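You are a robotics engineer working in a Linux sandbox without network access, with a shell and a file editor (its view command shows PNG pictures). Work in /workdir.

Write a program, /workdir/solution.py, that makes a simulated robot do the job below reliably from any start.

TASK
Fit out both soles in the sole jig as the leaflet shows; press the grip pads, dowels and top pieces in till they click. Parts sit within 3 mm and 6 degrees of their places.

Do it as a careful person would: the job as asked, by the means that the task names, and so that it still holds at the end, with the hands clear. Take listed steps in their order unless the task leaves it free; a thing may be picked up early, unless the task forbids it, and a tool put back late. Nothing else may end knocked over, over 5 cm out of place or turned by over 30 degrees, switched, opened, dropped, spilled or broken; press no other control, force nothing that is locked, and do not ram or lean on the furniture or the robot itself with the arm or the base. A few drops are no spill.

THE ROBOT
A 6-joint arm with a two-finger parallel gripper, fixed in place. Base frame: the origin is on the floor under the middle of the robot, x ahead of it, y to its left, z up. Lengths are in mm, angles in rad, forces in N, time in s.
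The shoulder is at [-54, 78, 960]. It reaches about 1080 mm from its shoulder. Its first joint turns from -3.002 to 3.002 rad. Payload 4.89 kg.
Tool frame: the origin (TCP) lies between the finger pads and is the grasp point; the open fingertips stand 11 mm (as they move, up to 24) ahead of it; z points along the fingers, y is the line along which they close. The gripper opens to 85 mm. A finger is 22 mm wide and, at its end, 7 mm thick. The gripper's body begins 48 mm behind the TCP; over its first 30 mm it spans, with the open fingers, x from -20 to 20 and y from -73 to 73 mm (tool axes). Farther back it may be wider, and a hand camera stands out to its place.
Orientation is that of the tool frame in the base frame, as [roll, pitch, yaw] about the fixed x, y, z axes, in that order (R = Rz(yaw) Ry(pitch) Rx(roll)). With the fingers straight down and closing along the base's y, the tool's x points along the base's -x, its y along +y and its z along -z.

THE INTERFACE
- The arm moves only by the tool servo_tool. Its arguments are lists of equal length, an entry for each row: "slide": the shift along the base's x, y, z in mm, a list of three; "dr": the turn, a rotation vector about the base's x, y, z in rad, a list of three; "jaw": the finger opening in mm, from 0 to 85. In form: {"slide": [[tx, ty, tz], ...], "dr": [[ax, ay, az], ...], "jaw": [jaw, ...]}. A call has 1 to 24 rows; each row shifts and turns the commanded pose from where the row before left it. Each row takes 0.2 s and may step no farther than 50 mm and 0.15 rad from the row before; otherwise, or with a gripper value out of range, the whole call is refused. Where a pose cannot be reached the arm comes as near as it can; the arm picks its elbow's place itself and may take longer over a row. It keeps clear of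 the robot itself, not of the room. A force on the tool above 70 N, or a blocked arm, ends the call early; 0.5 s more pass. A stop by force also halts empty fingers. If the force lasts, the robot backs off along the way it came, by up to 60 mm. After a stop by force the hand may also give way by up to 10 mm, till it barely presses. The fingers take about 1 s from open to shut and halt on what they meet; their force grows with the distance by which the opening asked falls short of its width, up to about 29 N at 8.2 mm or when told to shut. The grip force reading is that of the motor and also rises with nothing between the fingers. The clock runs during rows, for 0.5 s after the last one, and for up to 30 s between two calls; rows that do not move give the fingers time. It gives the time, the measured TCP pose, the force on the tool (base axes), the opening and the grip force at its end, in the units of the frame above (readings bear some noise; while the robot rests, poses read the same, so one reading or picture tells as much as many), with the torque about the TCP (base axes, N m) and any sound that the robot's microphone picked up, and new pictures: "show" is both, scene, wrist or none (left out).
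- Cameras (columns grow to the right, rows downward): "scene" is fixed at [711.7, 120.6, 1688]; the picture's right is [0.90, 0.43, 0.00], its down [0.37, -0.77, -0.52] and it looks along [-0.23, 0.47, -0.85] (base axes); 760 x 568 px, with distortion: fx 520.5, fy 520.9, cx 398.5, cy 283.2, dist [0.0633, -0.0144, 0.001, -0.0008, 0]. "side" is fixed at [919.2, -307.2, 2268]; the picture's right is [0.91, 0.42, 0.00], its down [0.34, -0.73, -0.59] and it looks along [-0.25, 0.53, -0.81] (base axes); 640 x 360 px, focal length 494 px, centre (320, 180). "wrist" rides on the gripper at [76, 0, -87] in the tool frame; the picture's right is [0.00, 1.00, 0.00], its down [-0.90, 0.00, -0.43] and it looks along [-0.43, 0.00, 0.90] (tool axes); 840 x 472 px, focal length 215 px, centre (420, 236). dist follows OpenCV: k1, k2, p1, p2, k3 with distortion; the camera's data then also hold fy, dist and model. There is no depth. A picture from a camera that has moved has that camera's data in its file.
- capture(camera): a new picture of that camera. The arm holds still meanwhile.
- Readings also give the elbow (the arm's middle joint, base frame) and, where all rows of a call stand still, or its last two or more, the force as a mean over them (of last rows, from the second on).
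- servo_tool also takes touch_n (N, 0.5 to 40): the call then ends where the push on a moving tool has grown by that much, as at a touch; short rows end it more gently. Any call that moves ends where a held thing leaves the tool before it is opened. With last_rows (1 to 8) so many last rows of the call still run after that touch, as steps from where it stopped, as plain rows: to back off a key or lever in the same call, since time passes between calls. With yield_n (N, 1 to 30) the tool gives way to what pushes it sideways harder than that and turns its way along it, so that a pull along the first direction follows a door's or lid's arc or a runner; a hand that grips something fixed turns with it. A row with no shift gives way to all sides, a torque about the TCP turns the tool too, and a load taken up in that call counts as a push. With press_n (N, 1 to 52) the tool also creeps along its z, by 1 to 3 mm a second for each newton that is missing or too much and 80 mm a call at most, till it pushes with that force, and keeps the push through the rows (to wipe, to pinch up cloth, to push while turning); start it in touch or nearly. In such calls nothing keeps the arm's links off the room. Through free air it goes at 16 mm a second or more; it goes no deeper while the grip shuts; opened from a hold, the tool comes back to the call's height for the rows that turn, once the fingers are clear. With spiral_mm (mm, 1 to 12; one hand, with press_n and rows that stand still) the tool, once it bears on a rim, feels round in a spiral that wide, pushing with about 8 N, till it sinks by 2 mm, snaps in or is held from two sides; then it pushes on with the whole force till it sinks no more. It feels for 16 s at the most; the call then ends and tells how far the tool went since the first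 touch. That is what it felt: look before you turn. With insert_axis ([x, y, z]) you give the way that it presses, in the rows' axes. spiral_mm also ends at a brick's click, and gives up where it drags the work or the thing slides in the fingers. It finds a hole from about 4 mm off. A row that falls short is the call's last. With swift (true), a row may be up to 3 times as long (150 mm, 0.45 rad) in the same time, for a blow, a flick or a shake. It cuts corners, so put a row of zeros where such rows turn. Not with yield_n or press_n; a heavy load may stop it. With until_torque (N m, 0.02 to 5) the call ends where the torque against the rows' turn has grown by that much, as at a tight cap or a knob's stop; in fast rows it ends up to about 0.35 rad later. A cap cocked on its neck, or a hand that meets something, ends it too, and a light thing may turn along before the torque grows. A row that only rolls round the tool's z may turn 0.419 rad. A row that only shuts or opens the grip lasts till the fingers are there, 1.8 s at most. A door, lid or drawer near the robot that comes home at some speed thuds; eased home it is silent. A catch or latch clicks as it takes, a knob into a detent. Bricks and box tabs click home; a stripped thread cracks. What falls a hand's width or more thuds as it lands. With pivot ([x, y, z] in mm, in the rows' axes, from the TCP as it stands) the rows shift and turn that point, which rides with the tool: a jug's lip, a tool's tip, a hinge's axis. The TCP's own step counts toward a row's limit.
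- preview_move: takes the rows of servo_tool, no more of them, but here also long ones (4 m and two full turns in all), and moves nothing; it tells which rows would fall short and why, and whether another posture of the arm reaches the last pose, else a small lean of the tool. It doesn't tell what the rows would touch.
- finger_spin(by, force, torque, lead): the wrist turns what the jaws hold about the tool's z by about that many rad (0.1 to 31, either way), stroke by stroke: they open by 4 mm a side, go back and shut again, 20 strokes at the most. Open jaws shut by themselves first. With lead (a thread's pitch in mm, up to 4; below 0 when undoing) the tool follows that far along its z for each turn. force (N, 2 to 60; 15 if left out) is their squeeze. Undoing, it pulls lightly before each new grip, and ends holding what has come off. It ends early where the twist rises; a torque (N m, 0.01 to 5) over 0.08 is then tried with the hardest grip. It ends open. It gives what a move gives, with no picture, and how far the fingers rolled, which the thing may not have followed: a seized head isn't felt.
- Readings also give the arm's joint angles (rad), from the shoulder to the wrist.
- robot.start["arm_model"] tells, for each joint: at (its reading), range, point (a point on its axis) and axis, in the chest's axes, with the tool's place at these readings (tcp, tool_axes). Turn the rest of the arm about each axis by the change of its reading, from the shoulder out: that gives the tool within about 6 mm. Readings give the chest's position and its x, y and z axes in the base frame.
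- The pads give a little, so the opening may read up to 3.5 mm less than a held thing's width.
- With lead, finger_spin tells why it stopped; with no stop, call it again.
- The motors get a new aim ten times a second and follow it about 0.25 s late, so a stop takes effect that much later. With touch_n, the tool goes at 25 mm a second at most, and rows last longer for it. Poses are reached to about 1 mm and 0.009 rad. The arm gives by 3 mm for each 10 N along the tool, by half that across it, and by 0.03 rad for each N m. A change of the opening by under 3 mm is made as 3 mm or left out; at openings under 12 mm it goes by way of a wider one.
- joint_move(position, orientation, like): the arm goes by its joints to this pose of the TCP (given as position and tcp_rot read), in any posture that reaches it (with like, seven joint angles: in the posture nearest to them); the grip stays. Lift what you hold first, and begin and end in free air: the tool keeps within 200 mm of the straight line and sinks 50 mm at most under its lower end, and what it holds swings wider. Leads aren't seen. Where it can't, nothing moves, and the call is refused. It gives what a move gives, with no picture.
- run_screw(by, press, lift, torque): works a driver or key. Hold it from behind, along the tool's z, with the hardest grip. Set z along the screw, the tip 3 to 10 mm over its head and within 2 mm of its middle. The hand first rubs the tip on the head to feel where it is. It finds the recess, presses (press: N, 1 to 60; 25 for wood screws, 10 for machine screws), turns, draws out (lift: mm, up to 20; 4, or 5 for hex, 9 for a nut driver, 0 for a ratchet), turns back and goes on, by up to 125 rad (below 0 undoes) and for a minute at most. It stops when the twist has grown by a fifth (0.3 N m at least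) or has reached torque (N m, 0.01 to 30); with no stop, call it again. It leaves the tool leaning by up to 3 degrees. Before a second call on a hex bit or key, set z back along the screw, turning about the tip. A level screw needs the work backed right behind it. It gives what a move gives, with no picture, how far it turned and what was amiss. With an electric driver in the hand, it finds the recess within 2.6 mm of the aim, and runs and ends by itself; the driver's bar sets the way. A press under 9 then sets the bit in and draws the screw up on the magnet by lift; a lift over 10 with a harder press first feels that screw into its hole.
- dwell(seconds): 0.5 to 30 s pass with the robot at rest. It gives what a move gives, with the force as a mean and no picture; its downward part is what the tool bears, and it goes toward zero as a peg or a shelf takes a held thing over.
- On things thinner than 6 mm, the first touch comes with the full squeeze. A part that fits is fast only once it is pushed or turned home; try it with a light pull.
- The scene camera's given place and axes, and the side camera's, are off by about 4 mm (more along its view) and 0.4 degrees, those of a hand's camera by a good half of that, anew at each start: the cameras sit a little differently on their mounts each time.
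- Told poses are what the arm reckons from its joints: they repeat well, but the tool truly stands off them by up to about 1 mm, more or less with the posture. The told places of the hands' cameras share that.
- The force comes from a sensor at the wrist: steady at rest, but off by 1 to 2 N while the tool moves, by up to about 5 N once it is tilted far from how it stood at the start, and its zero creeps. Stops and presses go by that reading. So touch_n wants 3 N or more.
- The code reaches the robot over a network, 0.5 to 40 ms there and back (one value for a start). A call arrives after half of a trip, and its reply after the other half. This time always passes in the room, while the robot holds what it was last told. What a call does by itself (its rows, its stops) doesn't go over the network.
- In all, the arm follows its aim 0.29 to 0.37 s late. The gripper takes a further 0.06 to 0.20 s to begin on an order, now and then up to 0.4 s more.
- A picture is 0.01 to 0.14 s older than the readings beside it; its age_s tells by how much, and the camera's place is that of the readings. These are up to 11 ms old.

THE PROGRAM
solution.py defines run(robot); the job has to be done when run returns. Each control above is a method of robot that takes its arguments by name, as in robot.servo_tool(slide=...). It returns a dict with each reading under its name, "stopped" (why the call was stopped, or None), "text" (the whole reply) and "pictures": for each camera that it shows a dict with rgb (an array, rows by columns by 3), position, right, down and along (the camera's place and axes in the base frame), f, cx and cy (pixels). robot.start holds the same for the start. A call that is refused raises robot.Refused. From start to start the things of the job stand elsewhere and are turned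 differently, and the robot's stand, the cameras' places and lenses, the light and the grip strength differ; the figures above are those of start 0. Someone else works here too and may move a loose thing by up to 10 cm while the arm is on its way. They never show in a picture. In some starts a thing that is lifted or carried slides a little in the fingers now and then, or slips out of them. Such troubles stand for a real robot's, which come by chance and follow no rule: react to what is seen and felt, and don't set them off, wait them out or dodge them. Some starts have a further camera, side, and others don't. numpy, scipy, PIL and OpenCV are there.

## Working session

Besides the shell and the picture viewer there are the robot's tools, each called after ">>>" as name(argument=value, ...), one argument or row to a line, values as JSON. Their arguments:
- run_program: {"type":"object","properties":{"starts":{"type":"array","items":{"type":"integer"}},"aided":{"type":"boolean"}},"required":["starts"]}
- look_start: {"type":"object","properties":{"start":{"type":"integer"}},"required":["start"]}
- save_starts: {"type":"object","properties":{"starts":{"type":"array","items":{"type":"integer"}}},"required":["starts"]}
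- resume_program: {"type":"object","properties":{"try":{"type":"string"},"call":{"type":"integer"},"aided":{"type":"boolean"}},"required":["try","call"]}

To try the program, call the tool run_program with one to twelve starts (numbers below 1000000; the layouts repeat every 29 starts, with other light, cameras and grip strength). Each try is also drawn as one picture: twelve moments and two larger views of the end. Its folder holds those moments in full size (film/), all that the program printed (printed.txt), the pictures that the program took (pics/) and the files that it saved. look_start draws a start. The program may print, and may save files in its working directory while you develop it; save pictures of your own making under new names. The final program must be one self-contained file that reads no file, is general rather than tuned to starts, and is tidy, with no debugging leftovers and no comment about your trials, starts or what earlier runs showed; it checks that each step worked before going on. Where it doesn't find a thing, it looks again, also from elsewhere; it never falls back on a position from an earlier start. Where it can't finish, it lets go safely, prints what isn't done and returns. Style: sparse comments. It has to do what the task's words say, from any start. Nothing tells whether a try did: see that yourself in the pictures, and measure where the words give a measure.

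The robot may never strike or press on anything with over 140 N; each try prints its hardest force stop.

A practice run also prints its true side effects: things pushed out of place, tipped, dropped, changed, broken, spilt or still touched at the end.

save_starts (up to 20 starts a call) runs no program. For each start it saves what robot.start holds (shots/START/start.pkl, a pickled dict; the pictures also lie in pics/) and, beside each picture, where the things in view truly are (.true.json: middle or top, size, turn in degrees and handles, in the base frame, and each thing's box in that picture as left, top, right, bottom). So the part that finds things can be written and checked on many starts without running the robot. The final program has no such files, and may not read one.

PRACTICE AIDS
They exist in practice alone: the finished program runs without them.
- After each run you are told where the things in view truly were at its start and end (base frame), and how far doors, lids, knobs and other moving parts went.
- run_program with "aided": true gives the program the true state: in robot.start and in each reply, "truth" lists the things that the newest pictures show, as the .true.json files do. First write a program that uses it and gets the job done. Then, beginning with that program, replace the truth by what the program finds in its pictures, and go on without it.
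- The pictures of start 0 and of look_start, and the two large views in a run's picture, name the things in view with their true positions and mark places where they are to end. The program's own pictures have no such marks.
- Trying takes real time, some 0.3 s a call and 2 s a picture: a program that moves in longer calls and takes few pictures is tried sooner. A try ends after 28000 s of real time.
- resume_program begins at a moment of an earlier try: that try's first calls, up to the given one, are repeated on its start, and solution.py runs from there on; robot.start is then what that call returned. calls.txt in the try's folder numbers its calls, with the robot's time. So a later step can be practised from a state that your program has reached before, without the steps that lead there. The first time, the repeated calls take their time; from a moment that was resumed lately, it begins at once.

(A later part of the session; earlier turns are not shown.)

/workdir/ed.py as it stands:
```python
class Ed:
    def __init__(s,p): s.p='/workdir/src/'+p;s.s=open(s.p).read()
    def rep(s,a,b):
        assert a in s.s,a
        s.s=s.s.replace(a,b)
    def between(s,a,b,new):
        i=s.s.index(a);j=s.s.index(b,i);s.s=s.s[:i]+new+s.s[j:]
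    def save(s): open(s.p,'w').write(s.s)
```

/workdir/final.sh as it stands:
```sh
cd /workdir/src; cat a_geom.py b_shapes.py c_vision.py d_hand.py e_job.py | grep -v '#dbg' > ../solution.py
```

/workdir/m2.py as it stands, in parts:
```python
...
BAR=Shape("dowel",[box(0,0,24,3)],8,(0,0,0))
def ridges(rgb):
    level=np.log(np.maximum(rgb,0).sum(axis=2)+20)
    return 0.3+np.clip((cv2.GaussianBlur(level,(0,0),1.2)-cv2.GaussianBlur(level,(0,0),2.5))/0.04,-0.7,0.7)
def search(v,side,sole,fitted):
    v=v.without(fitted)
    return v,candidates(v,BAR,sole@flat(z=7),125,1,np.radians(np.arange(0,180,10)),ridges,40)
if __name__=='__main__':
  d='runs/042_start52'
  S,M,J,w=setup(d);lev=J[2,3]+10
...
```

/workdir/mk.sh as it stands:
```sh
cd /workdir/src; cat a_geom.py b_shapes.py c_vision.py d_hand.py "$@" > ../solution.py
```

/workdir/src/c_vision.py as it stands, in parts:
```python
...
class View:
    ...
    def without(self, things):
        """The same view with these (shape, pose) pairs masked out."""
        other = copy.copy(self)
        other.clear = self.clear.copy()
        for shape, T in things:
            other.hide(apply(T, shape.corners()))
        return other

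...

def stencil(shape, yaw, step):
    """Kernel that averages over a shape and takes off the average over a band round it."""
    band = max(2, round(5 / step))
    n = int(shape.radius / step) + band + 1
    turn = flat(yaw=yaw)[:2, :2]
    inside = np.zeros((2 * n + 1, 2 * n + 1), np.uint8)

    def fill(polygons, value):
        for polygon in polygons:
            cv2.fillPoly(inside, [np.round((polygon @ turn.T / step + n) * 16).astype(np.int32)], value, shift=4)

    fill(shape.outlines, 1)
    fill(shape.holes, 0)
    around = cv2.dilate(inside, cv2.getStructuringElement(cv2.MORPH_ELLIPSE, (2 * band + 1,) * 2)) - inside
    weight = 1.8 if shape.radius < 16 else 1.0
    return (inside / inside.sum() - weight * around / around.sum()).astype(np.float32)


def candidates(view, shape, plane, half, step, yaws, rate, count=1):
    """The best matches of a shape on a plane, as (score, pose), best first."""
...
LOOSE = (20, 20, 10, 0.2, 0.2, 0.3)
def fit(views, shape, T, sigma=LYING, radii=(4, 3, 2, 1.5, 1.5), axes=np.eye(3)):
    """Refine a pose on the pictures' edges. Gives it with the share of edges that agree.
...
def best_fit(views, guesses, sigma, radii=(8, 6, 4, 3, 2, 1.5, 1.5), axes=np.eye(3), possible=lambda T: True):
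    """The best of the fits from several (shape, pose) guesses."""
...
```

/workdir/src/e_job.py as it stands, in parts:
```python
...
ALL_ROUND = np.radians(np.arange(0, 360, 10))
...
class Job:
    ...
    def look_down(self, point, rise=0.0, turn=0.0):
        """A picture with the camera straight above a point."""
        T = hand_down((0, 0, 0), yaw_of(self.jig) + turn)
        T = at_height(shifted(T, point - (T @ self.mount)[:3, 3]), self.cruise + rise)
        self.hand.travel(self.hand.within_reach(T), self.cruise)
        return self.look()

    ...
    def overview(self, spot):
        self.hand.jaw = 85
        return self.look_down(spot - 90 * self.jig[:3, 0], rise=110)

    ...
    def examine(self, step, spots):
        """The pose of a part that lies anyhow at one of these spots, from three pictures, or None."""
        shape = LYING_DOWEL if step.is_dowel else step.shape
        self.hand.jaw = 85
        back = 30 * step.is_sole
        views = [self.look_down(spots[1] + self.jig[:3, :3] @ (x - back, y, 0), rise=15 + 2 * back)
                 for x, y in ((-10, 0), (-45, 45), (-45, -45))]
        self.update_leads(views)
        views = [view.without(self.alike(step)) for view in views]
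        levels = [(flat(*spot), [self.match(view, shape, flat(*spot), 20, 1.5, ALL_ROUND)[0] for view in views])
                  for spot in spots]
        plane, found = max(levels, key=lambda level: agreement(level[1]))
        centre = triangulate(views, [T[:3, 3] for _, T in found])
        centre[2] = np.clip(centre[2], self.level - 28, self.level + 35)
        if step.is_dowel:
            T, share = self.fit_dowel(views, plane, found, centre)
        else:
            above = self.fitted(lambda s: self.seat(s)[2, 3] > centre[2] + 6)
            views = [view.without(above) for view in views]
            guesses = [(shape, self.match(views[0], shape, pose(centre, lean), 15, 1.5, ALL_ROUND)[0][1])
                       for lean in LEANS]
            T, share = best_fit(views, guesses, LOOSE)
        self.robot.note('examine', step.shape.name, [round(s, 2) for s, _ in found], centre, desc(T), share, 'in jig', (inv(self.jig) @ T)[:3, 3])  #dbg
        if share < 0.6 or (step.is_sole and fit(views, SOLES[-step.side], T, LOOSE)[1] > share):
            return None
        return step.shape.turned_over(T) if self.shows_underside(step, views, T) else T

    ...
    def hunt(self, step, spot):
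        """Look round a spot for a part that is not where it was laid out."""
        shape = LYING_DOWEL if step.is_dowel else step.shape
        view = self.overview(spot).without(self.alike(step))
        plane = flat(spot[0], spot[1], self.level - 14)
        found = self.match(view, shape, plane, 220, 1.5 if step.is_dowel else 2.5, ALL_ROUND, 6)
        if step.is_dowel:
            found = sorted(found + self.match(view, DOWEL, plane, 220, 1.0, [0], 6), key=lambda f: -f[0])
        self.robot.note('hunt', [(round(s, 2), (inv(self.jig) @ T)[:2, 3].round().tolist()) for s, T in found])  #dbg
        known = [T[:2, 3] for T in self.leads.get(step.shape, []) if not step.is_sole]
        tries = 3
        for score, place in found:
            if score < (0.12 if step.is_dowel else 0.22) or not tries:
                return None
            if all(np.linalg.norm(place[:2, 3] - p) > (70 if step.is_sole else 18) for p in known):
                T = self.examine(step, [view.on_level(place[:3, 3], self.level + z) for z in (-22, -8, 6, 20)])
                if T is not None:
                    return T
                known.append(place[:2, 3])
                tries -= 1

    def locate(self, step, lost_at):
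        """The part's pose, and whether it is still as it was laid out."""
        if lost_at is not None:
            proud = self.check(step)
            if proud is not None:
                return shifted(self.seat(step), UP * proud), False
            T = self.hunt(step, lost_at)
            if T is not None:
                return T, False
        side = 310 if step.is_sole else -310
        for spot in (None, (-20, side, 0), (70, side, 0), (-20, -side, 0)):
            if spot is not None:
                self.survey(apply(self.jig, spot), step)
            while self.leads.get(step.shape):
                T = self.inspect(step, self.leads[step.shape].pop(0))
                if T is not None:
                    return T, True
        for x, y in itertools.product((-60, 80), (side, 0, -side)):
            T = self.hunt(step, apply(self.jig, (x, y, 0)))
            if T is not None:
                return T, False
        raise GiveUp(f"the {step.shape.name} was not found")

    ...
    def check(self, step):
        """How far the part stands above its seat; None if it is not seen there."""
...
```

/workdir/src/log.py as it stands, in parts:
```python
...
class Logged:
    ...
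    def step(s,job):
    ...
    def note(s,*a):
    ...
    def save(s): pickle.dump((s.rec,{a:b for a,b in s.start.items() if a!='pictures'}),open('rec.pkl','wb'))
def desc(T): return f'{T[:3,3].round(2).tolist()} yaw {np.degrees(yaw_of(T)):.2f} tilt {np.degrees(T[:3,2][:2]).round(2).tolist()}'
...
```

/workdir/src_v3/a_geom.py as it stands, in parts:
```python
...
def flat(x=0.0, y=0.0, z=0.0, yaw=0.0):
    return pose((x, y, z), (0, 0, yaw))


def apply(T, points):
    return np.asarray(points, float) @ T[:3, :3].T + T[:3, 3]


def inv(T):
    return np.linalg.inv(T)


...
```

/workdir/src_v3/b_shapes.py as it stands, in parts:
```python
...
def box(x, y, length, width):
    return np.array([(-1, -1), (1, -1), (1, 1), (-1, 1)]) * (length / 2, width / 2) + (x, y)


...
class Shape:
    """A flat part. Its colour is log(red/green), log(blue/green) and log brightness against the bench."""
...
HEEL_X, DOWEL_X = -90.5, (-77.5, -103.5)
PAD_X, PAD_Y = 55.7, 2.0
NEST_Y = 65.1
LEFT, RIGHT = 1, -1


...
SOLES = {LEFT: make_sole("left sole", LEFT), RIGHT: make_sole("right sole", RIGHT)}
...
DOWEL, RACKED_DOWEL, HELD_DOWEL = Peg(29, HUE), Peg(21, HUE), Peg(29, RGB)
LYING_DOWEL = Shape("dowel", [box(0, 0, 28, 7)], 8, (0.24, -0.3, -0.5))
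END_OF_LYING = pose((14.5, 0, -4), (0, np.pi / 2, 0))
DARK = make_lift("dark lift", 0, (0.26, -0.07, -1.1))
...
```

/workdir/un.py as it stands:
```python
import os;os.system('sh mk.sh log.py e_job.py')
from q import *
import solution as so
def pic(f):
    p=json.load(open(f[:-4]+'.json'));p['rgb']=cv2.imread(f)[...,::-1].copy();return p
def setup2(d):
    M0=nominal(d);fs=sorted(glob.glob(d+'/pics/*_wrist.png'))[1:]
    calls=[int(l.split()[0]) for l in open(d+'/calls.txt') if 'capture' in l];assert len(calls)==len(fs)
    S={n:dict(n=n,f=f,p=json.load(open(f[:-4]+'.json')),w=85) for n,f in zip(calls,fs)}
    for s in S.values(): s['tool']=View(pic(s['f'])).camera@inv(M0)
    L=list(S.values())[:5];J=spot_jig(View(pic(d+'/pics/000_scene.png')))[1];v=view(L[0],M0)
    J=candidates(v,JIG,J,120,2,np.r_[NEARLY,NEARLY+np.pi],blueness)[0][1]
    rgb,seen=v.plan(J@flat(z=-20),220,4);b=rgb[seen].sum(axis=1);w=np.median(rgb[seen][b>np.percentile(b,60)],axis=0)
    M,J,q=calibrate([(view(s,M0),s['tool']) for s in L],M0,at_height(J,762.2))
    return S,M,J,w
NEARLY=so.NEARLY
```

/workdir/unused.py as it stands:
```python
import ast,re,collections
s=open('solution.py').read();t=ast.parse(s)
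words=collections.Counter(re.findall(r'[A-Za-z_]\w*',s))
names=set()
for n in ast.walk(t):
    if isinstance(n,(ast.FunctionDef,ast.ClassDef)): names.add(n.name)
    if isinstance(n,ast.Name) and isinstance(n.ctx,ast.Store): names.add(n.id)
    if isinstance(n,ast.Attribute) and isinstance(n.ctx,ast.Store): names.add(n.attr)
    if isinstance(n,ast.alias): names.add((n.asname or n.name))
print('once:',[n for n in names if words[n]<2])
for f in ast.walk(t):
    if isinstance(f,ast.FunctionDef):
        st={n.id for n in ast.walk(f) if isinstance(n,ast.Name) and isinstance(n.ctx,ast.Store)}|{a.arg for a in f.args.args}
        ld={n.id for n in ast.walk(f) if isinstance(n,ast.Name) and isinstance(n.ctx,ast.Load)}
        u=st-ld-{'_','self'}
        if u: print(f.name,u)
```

View /workdir/v/a.png

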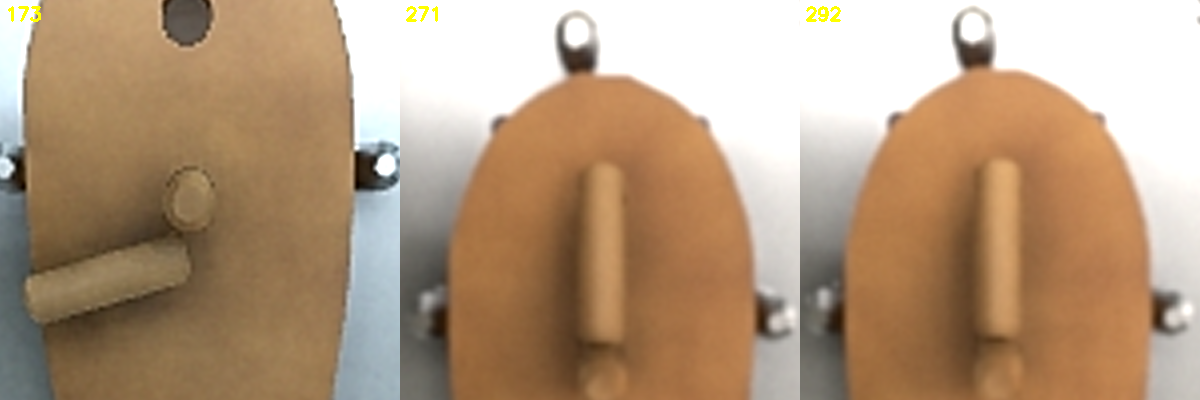

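```bash
cd /workdir; rm -rf src_v4; cp -r src src_v4; cat > p1.py <<'EOF'
from ed import Ed
e=Ed('b_shapes.py')
e.rep('''END_OF_LYING =''','''DOWEL_BACK = Shape("dowel", [box(0, 0, 24, 3)], 1, LYING_DOWEL.colour)
END_OF_LYING =''')
e.rep('''NEST_Y = 65.1
''','''NEST_Y = 65.1
LEAFLET_X = 195  # from here on behind the jig's middle, what looks like a part is a picture of one
''')
e.save()
e=Ed('c_vision.py')
e.rep('''def stencil(''','''def ridges(rgb):
    """High where a picture is brighter than close by, as along the back of a dowel."""
    level = np.log(np.maximum(rgb, 0).sum(axis=2) + 20)
    detail = cv2.GaussianBlur(level, (0, 0), 1.2) - cv2.GaussianBlur(level, (0, 0), 2.5)
    return 0.3 + np.clip(detail / 0.04, -0.7, 0.7)


def stencil(''')
e.save()
e=Ed('e_job.py')
e.rep('''        if share < 0.6 or (step.is_sole and fit(views, SOLES[-step.side], T, LOOSE)[1] > share):
            return None
''','''        if share < 0.6 or max(score for score, _ in found) < 0.08:
            return None
        if step.is_sole and fit(views, SOLES[-step.side], T, LOOSE)[1] > share:
            return None
''')
e.rep('''        shape = LYING_DOWEL if step.is_dowel else step.shape
        view = self.overview(spot)''','''        shape = LYING_DOWEL if step.is_dowel else step.shape
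        view = self.overview(spot)''')
e.rep('''            if all(np.linalg.norm(place[:2, 3] - p) > (70 if step.is_sole else 18) for p in known):
''','''            new = all(np.linalg.norm(place[:2, 3] - p) > (70 if step.is_sole else 18) for p in known)
            if new and (inv(self.jig) @ place)[0, 3] < LEAFLET_X:
''')
e.rep('''    def locate(self''','''    def comb_soles(self):
        """The pose of a dowel that lies on a sole, where only its shading shows it, or None."""
        self.hand.jaw = 85
        fitted = self.fitted(lambda s: not s.is_sole)
        for side, sole in self.soles.items():
            view = self.look_down(apply(sole, (HEEL_X, 0, 0))).without(fitted)
            outline = apply(sole, SOLES[side].points[SOLES[side].on_rim])[:, :2].astype(np.float32)
            for score, bar in candidates(view, DOWEL_BACK, sole @ flat(-50, 0, 7), 65, 1, ALL_ROUND[:18], ridges, 25):
                if score < 0.72 or cv2.pointPolygonTest(outline, tuple(bar[:2, 3]), True) < 6:
                    continue
                views = [self.look_down(bar[:3, 3] + sole[:3, :3] @ (-15, y, 0)).without(fitted) for y in (25, -25)]
                guesses = [(HELD_DOWEL, bar @ flat(d, 0, 1) @ END_OF_LYING) for d in (0, 3, -3, 6, -6)]
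                T, share = best_fit([view] + views, guesses, (0, 20, 20, 0.3, 0, 0), (3, 2, 1.5, 1.5))
                self.robot.note('examine', 'comb', score, apply(T, (0, 0, -14.5)), desc(T), share, 'in jig', apply(inv(self.jig) @ T, (0, 0, -14.5)))  #dbg
                if share > 0.55:
                    return T

    def locate(self''')
e.rep('''        if lost_at is not None:
            proud = self.check(step)
''','''        if lost_at is not None:
            T = self.comb_soles() if step.is_dowel else None
            if T is not None:
                return T, False
            proud = self.check(step)
''')
e.save()
EOF
python3 p1.py; sh mk.sh log.py e_job.py; grep -n "capture\|servo" runs/042_start52/calls.txt | sed -n 1,3p; grep -n "INJECT\|=====\|TROUBLE" runs/042_start52/log.txt; grep -A8 "INJECT 9 13" runs/042_start52/log.txt | cut -c1-150; for d in 030_start30 033_start53; do grep -n -A3 "INJECT\|=====" runs/$d/log.txt | grep -B0 "INJECT\|=====\|^[0-9]*-[0-9]* t" | cut -c1-90 | awk '/dowel/{f=1} f' | head -40; done
```

```text
1:1 7.1 s servo_tool
2:2 7.1 s capture
3:3 10.8 s servo_tool
15:   # ===== left sole
30:   # INJECT 4 9
33:   # TROUBLE injected
77:   # ===== right sole
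91:   # INJECT 11 14
94:   # TROUBLE injected
129:   # TROUBLE the fingers met something
182:   # TROUBLE stopped in row 9: the held thing left the tool
217:   # ===== grip pad on the left sole
258:   # ===== grip pad on the right sole
269:   # INJECT 13 15
272:   # TROUBLE injected
291:   # ===== dowel on the left sole
326:   # ===== dowel on the left sole
337:   # INJECT 9 13
340:   # TROUBLE injected
382:   # ===== dowel on the right sole
394:   # INJECT 5 14
397:   # TROUBLE injected
446:   # ===== dowel on the right sole
   # INJECT 9 13
245 t303.8 12r [-370.7, 148.6, 54.0] j20.0  -> [369.3, 659.8, 843.9] F[-0.1, 0.2, -0.3] w20.4 g0.2 
246 t305.5 3r [0, 0, 0] j0.0  -> [369.5, 658.6, 844.3] F[0.1, 0.3, -0.5] w0.0 g33.1 mean force: [-0.03, 0.19, -0.46]
   # TROUBLE injected
247 t306.9 2r [0.0, 0.0, 0.0] j8.0  -> [369.5, 658.6, 844.3] F[0.0, 0.0, -0.5] w8.0 g0.1 mean force: [-0.02, 0.22, -0.49]
248 t307.8 1r [0.1, -0.1, 25.0] j8.0  -> [369.3, 658.7, 869.0] F[-0.5, 0.1, -0.4] w8.0 g0.1 
249 t309.6 6r [6.3, 98.5, -18.9] j8.0  -> [376.0, 757.7, 850.3] F[-0.8, -0.5, -0.2] w8.0 g0.1 mean force: [-0.28, -0.18, -0.32]
250 capture {'camera': 'wrist'}
   # sole [0.15, -0.08, 0.0] yaw 0.01 tilt [0.0, 0.0] 0.95
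147:   # ===== dowel on the left sole
148-95 t142.2 10r [205.8, -283.4, 0.9] j24.0  -> [824.2, 387.6, 849.5] F[-0.1, 0.0, -0.1] 
--
161:   # INJECT 9 13
162-105 t153.7 12r [-346.6, 235.0, 38.0] j20.0  -> [422.9, 572.3, 827.2] F[0.4, -0.4, 0.1]
163-106 t155.3 3r [0, 0, 0] j0.0  -> [422.7, 571.6, 827.1] F[0.6, 0.0, 0.1] w0.0 g24.5 mea
--
206:   # ===== dowel on the left sole
207-135 t200.3 13r [420.1, -256.3, -0.0] j24.0  -> [852.1, 413.2, 849.1] F[-0.1, -0.1, -0.
--
237:   # ===== dowel on the right sole
238-155 t226.9 13r [413.8, -208.8, 0.2] j24.0  -> [826.8, 441.4, 849.3] F[-0.3, -0.2, 0.1]
--
267:   # ===== dowel on the right sole
268-174 t251.9 11r [150.6, -197.5, 110.4] j85.0  -> [672.9, 381.1, 959.6] F[0.1, -0.2, 0.4
178:   # ===== dowel on the left sole
179-113 t177.2 11r [223.4, -238.7, 24.4] j24.0  -> [754.3, 415.3, 851.1] F[-0.6, 0.4, -0.3
--
208:   # ===== dowel on the left sole
209-132 t203.8 14r [411.4, -298.4, -0.3] j24.0  -> [808.5, 409.2, 850.9] F[0.0, 0.5, -0.4]
--
238:   # ===== dowel on the right sole
239-151 t231.3 14r [399.7, -303.6, 0.1] j24.0  -> [778.3, 385.9, 850.4] F[0.0, -0.1, -0.4]
--
268:   # ===== dowel on the right sole
269-170 t258.1 10r [294.6, -176.1, 0.2] j24.0  -> [784.1, 440.2, 850.9] F[0.4, -0.1, -0.1]
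```

```bash
cd /workdir; sed -n 268,330p runs/033_start53/log.txt | grep -n "#" | cut -c1-160 | head -20; grep -n "TROUBLE" runs/033_start53/log.txt | head; grep "^26[5-9] \|^27[0-1] " runs/033_start53/log.txt | cut -c1-160; python3 res.py runs/042_start52 5 3 "loc=job.locate;first=[1];job.locate=lambda s,l: loc(s,l if l is not None else (job.jig[:3,3] if first and first.pop() else None))"
```

```text
1:   # ===== dowel on the right sole
4:   # inspect dowel 0.46 [729.88, 385.25, 777.7] yaw 44.97 tilt [0.0, 0.0] 1.0
7:   # pregrasp [0.35, -0.1, 0.0] yaw 0.00 tilt [0.0, 0.0] 1.0
11:   # hold [0.66 0.3  0.08]
13:   # SHOVED [   7. -398.   15.] [ -32. -387.   15.]
19:   # inspect dowel 0.0 [751.09, 385.24, 777.7] yaw 44.97 tilt [0.0, 0.0] 0.0
22:   # survey dowel [(0.64, [694.0, 365.0]), (0.07, [552.0, 361.0]), (0.05, [519.0, 322.0]), (0.05, [563.0, 347.0])]
23:   # survey dark lift [(0.79, [614.0, 506.0]), (0.76, [606.0, 378.0])]
24:   # survey pale lift [(0.8, [664.0, 308.0]), (0.79, [484.0, 398.0])]
25:   # survey tan lift [(0.77, [541.0, 328.0]), (0.57, [689.0, 436.0])]
26:   # survey top piece [(0.82, [549.0, 448.0]), (0.82, [601.0, 258.0])]
29:   # inspect dowel 0.51 [694.34, 365.38, 777.7] yaw 44.97 tilt [0.0, 0.0] 1.0
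32:   # pregrasp [2.05, 0.19, 0.0] yaw 0.00 tilt [0.0, 0.0] 0.79
39:   # hold [-0.62  0.11 -0.92]
42:   # held [7.6, 1.27, 0.0] yaw -0.00 tilt [0.0, -0.0] 0.61
43:   # loose [8.49, 0.45, -0.01] yaw 0.01 tilt [5.35, 0.02] 1.0
46:   # err [-0.08, -0.41, 10.08] yaw -0.23 tilt [0.03, 0.0]
49:   # err [0.19, -0.27, -1.83] yaw -0.23 tilt [0.08, 0.0]
52:   # err [1.84, -0.17, -9.61] yaw -0.22 tilt [-0.66, -0.11]
58:   # sole [-0.47, 0.15, 0.0] yaw -0.10 tilt [0.0, 0.0] 0.96
331:   # TROUBLE it was not felt on its seat
349:   # TROUBLE it was not felt on its seat
362:   # TROUBLE the grip missed
378:   # TROUBLE it was not felt on its seat
391:   # TROUBLE the grip missed
406:   # TROUBLE it was not felt on its seat
418:   # TROUBLE the grip missed
434:   # TROUBLE it was not felt on its seat
447:   # TROUBLE the grip missed
463:   # TROUBLE it was not felt on its seat
265 t386.3 4r [0.0, 0.0, -17.3] j24.0 {'touch_n': 5} -> [412.1, 538.4, 810.2] F[0.9, -1.0, -0.1] w24.1 g0.0 
266 t387.2 1r [0.0, 0.0, 0.0] j24.0  -> [412.1, 538.3, 810.1] F[1.3, -1.5, -0.2] w24.1 g0.1 mean force: [1.14, -1.29, -0.22]
267 t388.9 2r [0.0, 0.0, 0.0] j0.0  -> [412.1, 538.3, 810.2] F[1.0, -1.2, -0.3] w0.0 g30.1 mean force: [1.15, -1.24, -0.23]
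268 t390.4 2r [0.0, 0.0, 0.0] j8.0  -> [412.1, 538.3, 810.2] F[1.1, -1.1, -0.3] w8.1 g0.0 mean force: [1.18, -1.23, -0.23]
269 t391.3 1r [-5.2, -5.1, 23.9] j8.0  -> [406.5, 533.0, 833.4] F[0.3, -1.3, -1.2] w8.1 g0.0 
270 t393.2 6r [64.2, 64.8, 17.3] j8.0  -> [470.5, 597.7, 851.2] F[0.4, -0.4, -0.5] w8.1 g0.0 mean force: [0.54, -0.29, -0.39]
271 capture {'camera': 'wrist'}
```

>>> resume_program(
  try="042_start52",
  call=248,
  aided=true,
)

```text
start 52: the program ran to its end; ended at 460 s after 109 calls; force stops 0; side effects: none; picture: runs/043_start52/film.png
truly, at the start (base frame, mm): left sole middle [198.0, 888.0, 767.0], turned 31.0 degrees; dark heel lift middle [617.0, 497.0, 763.0], turned 42.0 degrees; pale heel lift middle [494.0, 510.0, 763.0], turned 42.0 degrees; tan heel lift middle [677.0, 552.0, 763.0], turned 42.0 degrees; right sole middle [138.0, 989.0, 767.0], turned 31.0 degrees; dark heel lift middle [615.0, 620.0, 763.0], turned 42.0 degrees; pale heel lift middle [679.0, 429.0, 763.0], turned 42.0 degrees; tan heel lift middle [556.0, 442.0, 763.0], turned 42.0 degrees; heel dowel middle [712.0, 486.0, 763.0], turned -48.0 degrees; heel dowel middle [740.0, 512.0, 763.0], turned -48.0 degrees; rubber top piece middle [618.0, 374.0, 764.0], turned 42.0 degrees; grip pad middle [698.0, 654.0, 760.0], turned -48.0 degrees; heel dowel middle [738.0, 458.0, 763.0], turned -48.0 degrees; heel dowel middle [766.0, 483.0, 763.0], turned -48.0 degrees; rubber top piece middle [554.0, 565.0, 764.0], turned 42.0 degrees; grip pad middle [780.0, 565.0, 760.0], turned -48.0 degrees
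truly, at the end (base frame, mm): left sole middle [397.0, 780.0, 767.0], turned 45.0 degrees; dark heel lift middle [617.0, 497.0, 763.0], turned 42.0 degrees; pale heel lift middle [494.0, 510.0, 763.0], turned 42.0 degrees; tan heel lift middle [677.0, 552.0, 763.0], turned 42.0 degrees; right sole middle [489.0, 686.0, 767.0], turned 45.0 degrees; dark heel lift middle [615.0, 620.0, 763.0], turned 42.0 degrees; pale heel lift middle [679.0, 429.0, 763.0], turned 42.0 degrees; tan heel lift middle [556.0, 442.0, 763.0], turned 42.0 degrees; heel dowel middle [415.0, 614.0, 779.0], turned -48.0 degrees; heel dowel middle [324.0, 706.0, 779.0], turned 97.0 degrees; rubber top piece middle [618.0, 374.0, 764.0], turned 42.0 degrees; grip pad middle [435.0, 820.0, 772.0], turned 45.0 degrees; heel dowel middle [343.0, 724.0, 779.0], turned -48.0 degrees; heel dowel middle [433.0, 632.0, 779.0], turned -49.0 degrees; rubber top piece middle [554.0, 565.0, 764.0], turned 42.0 degrees; grip pad middle [529.0, 725.0, 772.0], turned 45.0 degrees
dowel on the left sole: it does not click this way round; trying again
```

```bash
cd /workdir; grep "#" runs/043_start52/log.txt | cut -c1-200 | head -24; python3 res.py runs/033_start53 7 1 "loc=job.locate;first=[1];job.locate=lambda s,l: loc(s,l if l is not None else (job.jig[:3,3] if first and first.pop() else None))"
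```

```text
   # jig [443.45, 732.44, 762.09] yaw 44.89 tilt [0.0, 0.0] 1 level 772.09 [208.6  201.75 191.37]
   # ===== dowel on the left sole
   # examine comb 0.93 [417.01 638.85 776.09] [402.98, 642.5, 776.09] yaw 164.89 tilt [-55.45, 14.42] 0.6 in jig [-84.79 -47.64  14.  ] TRUE [-85.0, -48.0, 14.0] tilt 90
   # plan (np.float64(0.78), '[-21.65, -0.0, 4.28] yaw -180.00 tilt [41.92, -0.0]', 8, 16, 'fit')
   # hold [-0.1   0.16 -0.31]
   # again dowel
   # sole [-0.0, -0.0, 0.0] yaw -0.00 tilt [0.0, 0.0] 0.0
   # held [0.33, -0.35, 0.35] yaw -0.00 tilt [0.0, 0.0] 0.79
   # loose [0.49, -0.26, 0.52] yaw -0.00 tilt [5.06, 0.02] 0.69
   # err [0.45, -0.02, 10.05] yaw -0.06 tilt [-0.13, 0.14]
   # err [0.1, 0.22, 0.55] yaw 0.03 tilt [-0.13, 0.06]
   # err [-0.34, 0.22, -1.7] yaw 0.01 tilt [-0.01, -0.03]
   # TROUBLE it does not click this way round
   # sole [0.08, -0.28, 0.0] yaw -0.05 tilt [0.0, 0.0] 0.96
   # plugged 0.5331101 TRUE [-78.0, 66.0, 17.0] tilt 0
   # hunt [(0.6, [-187.0, 14.0]), (0.42, [-187.0, 24.0]), (0.35, [-187.0, 10.0]), (0.23, [-187.0, 29.0]), (0.14, [-187.0, -0.0]), (0.1, [-142.0, -181.0]), (0.09, [-130.0, -201.0]), (0.09, [-133.0, -20
   # examine dowel [0.68, 0.7, 0.7] [301.82 613.83 746.61] [291.34, 624.8, 744.09] yaw 132.73 tilt [-40.65, 40.37] 0.75 in jig [-183.73   31.1   -18.  ] TRUE [-184.0, 17.0, -18.0] tilt 90
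   # plan (np.float64(0.99), '[-21.65, 0.0, 4.28] yaw -180.00 tilt [41.92, -0.0]', 8, 16, 'fit')
   # hold [ 0.03 -0.06  0.49]
   # again dowel
   # sole [0.0, 0.0, 0.0] yaw 0.00 tilt [0.0, 0.0] 0.0
   # held [-0.42, 0.56, -0.45] yaw -0.00 tilt [-0.0, -0.0] 0.63
   # loose [-0.92, 1.01, -0.63] yaw -0.06 tilt [14.99, 0.06] 0.6
   # err [-0.06, -0.26, 10.63] yaw -0.29 tilt [-0.13, -0.2]
```

>>> resume_program(
  try="033_start53",
  call=269,
  aided=true,
)

```text
start 53: the program ran to its end; ended at 460 s after 51 calls; force stops 0; side effects: none; picture: runs/044_start53/film.png
truly, at the start (base frame, mm): left sole middle [219.0, 762.0, 767.0], turned 49.0 degrees; dark heel lift middle [606.0, 380.0, 763.0], turned 39.0 degrees; pale heel lift middle [484.0, 400.0, 763.0], turned 39.0 degrees; tan heel lift middle [669.0, 431.0, 763.0], turned 39.0 degrees; right sole middle [131.0, 840.0, 767.0], turned 49.0 degrees; dark heel lift middle [611.0, 503.0, 763.0], turned 39.0 degrees; pale heel lift middle [663.0, 308.0, 763.0], turned 39.0 degrees; tan heel lift middle [542.0, 328.0, 763.0], turned 39.0 degrees; heel dowel middle [700.0, 363.0, 763.0], turned -51.0 degrees; heel dowel middle [730.0, 387.0, 763.0], turned -51.0 degrees; rubber top piece middle [600.0, 257.0, 764.0], turned 39.0 degrees; grip pad middle [697.0, 531.0, 760.0], turned -51.0 degrees; heel dowel middle [724.0, 333.0, 763.0], turned -51.0 degrees; heel dowel middle [754.0, 357.0, 763.0], turned -51.0 degrees; rubber top piece middle [548.0, 451.0, 764.0], turned 39.0 degrees; grip pad middle [772.0, 438.0, 760.0], turned -51.0 degrees
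truly, at the end (base frame, mm): left sole middle [396.0, 709.0, 767.0], turned 45.0 degrees; dark heel lift middle [606.0, 380.0, 763.0], turned 39.0 degrees; pale heel lift middle [484.0, 400.0, 763.0], turned 39.0 degrees; tan heel lift middle [687.0, 436.0, 763.0], turned 61.0 degrees; right sole middle [490.0, 617.0, 767.0], turned 45.0 degrees; dark heel lift middle [613.0, 508.0, 763.0], turned 26.0 degrees; pale heel lift middle [663.0, 308.0, 763.0], turned 39.0 degrees; tan heel lift middle [542.0, 328.0, 763.0], turned 39.0 degrees; heel dowel middle [342.0, 654.0, 779.0], turned -51.0 degrees; heel dowel middle [417.0, 544.0, 779.0], turned 53.0 degrees; rubber top piece middle [600.0, 257.0, 764.0], turned 39.0 degrees; grip pad middle [530.0, 655.0, 772.0], turned 46.0 degrees; heel dowel middle [435.0, 563.0, 779.0], turned -51.0 degrees; heel dowel middle [324.0, 636.0, 779.0], turned -52.0 degrees; rubber top piece middle [548.0, 451.0, 764.0], turned 39.0 degrees; grip pad middle [435.0, 749.0, 772.0], turned 46.0 degrees
dowel on the right sole: it has to be laid in the open first; trying again
```

```bash
cd /workdir; grep "#" runs/044_start53/log.txt | cut -c1-200 | head -40; sed -n 163,170p runs/030_start30/log.txt | cut -c1-120; python3 res.py runs/030_start30 4 2 "loc=job.locate;first=[1];job.locate=lambda s,l: loc(s,l if l is not None else (job.jig[:3,3] if first and first.pop() else None))"
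```

```text
   # jig [443.64, 661.52, 762.7] yaw 44.96 tilt [0.0, 0.0] 1 level 772.7 [199.17 188.62 171.  ]
   # ===== dowel on the right sole
   # examine comb 1.04 [423.72 549.73 776.7 ] [433.85, 560.1, 776.7] yaw 44.96 tilt [40.03, 40.99] 0.59 in jig [-93.09 -65.03  14.  ] TRUE [-93.0, -64.0, 15.0] tilt 68
   # plan (np.float64(3.03), '[-20.55, 0.0, -14.5] yaw 36.74 tilt [57.3, 0.0]', 7, 16, 'move')
   # TROUBLE it has to be laid in the open first
   # sole [1.17, 0.22, 0.0] yaw -0.00 tilt [0.0, 0.0] 0.93
   # plugged 0.32964316 TRUE [-76.0, -64.0, 16.0] tilt 5
   # hunt [(0.58, [-188.0, -0.0]), (0.34, [-181.0, -0.0]), (0.27, [-195.0, -0.0]), (0.19, [-203.0, -3.0]), (0.17, [-173.0, 2.0]), (0.11, [-161.0, -193.0]), (0.11, [-134.0, -216.0]), (0.1, [-141.0, -22
   # examine dowel [0.7, 0.72, 0.67] [314.07 531.56 745.52] [323.41, 540.97, 744.7] yaw 44.07 tilt [41.54, 39.46] 0.63 in jig [-170.25   -0.34  -18.  ] TRUE [-184.0, 1.0, -19.0] tilt 90
   # plan (np.float64(0.78), '[-21.65, 0.0, 4.28] yaw -180.00 tilt [41.92, -0.0]', 8, 16, 'fit')
   # hold [-0.47 -0.13 -0.5 ]
   # again dowel
   # sole [0.0, 0.0, 0.0] yaw -0.00 tilt [0.0, 0.0] 0.0
   # held [0.07, 1.14, 0.08] yaw 0.00 tilt [-0.0, -0.0] 0.86
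   # loose [0.75, 1.17, 0.83] yaw -0.03 tilt [9.84, 0.05] 0.94
   # err [-0.23, -0.23, 9.96] yaw 0.37 tilt [-0.13, -0.02]
   # err [-0.37, -0.27, 5.36] yaw 0.26 tilt [-0.13, -0.02]
   # err [-1.56, 0.71, -2.43] yaw 0.31 tilt [-1.22, 0.24]
   # sole [-0.26, 0.08, 0.0] yaw -0.03 tilt [0.0, 0.0] 0.95
   # plugged 1.0504367 TRUE [-102.0, -64.0, 16.0] tilt 3
106 t155.3 3r [0, 0, 0] j0.0  -> [422.7, 571.6, 827.1] F[0.6, 0.0, 0.1] w0.0 g24.5 mean force: [0.48, -0.06, 0.02]
   # TROUBLE a move was stopped
107 t156.5 2r [0.0, 0.0, 0.0] j8.0  -> [422.7, 571.6, 827.1] F[0.5, -0.2, 0.0] w8.0 g0.0 mean force: [0.48, -0.03, 0.0]
108 t157.3 1r [0.0, -0.0, 25.0] j8.0  -> [422.5, 571.5, 852.1] F[0.3, 0.1, -0.5] w8.0 g0.1 
109 t159.2 6r [9.0, 98.0, -2.7] j8.0  -> [431.9, 670.1, 849.3] F[0.2, -0.4, 0.0] w8.0 g0.0 mean force: [0.18, -0.27, -0.
110 capture {'camera': 'wrist'}
   # sole [0.48, -0.62, 0.0] yaw -0.06 tilt [0.0, 0.0] 1.0
   # plugged 0.35741535
```

>>> resume_program(
  try="030_start30",
  call=108,
  aided=true,
)

```text
start 30: the program ran to its end; ended at 281 s after 91 calls; force stops 0; side effects: none; picture: runs/045_start30/film.png
truly, at the start (base frame, mm): left sole middle [246.0, 777.0, 767.0], turned 16.0 degrees; dark heel lift middle [650.0, 378.0, 763.0], turned 42.0 degrees; pale heel lift middle [528.0, 392.0, 763.0], turned 42.0 degrees; tan heel lift middle [711.0, 433.0, 763.0], turned 42.0 degrees; right sole middle [213.0, 890.0, 767.0], turned 16.0 degrees; dark heel lift middle [650.0, 501.0, 763.0], turned 42.0 degrees; pale heel lift middle [711.0, 310.0, 763.0], turned 42.0 degrees; tan heel lift middle [589.0, 324.0, 763.0], turned 42.0 degrees; heel dowel middle [746.0, 366.0, 763.0], turned -48.0 degrees; heel dowel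 middle [774.0, 391.0, 763.0], turned -48.0 degrees; rubber top piece middle [650.0, 255.0, 764.0], turned 42.0 degrees; grip pad middle [734.0, 534.0, 760.0], turned -48.0 degrees; heel dowel middle [771.0, 337.0, 763.0], turned -48.0 degrees; heel dowel middle [799.0, 363.0, 763.0], turned -48.0 degrees; rubber top piece middle [589.0, 447.0, 764.0], turned 42.0 degrees; grip pad middle [814.0, 444.0, 760.0], turned -48.0 degrees
truly, at the end (base frame, mm): left sole middle [431.0, 673.0, 767.0], turned 45.0 degrees; dark heel lift middle [650.0, 378.0, 763.0], turned 42.0 degrees; pale heel lift middle [528.0, 392.0, 763.0], turned 42.0 degrees; tan heel lift middle [711.0, 433.0, 763.0], turned 42.0 degrees; right sole middle [526.0, 581.0, 767.0], turned 45.0 degrees; dark heel lift middle [650.0, 501.0, 763.0], turned 42.0 degrees; pale heel lift middle [711.0, 310.0, 763.0], turned 42.0 degrees; tan heel lift middle [589.0, 324.0, 763.0], turned 42.0 degrees; heel dowel middle [359.0, 599.0, 779.0], turned -50.0 degrees; heel dowel middle [774.0, 391.0, 763.0], turned -48.0 degrees; rubber top piece middle [650.0, 255.0, 764.0], turned 42.0 degrees; grip pad middle [470.0, 713.0, 772.0], turned 46.0 degrees; heel dowel middle [377.0, 618.0, 779.0], turned 98.0 degrees; heel dowel middle [799.0, 363.0, 763.0], turned -48.0 degrees; rubber top piece middle [589.0, 447.0, 764.0], turned 42.0 degrees; grip pad middle [566.0, 620.0, 772.0], turned 44.0 degrees
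dowel on the left sole: it does not click this way round; trying again
```

```bash
cd /workdir; grep "comb" runs/045_start30/log.txt | cut -c1-200; python3 - <<'EOF'
from ed import Ed
e=Ed('e_job.py')
e.rep('''                if share > 0.55:
                    return T
''','''                if share > 0.42:
                    return T
''')
e.save()
EOF
sh final.sh; python3 -c "import solution"; python3 unused.py; awk 'length>120{print FILENAME": "FNR": "length}' solution.py; grep -n "note(\|desc(\|dbg\|open(" solution.py; wc -l solution.py
```

```text
   # examine comb 1.04 [487.32 527.78 775.39] [474.87, 535.22, 775.39] yaw 144.95 tilt [-49.17, 29.41] 0.86 in jig [-63.1  -76.91  14.  ] TRUE [-62.0, -77.0, 15.0] tilt 90
once: ['run']
contour {'walls', 'radius'}
1451 solution.py
```

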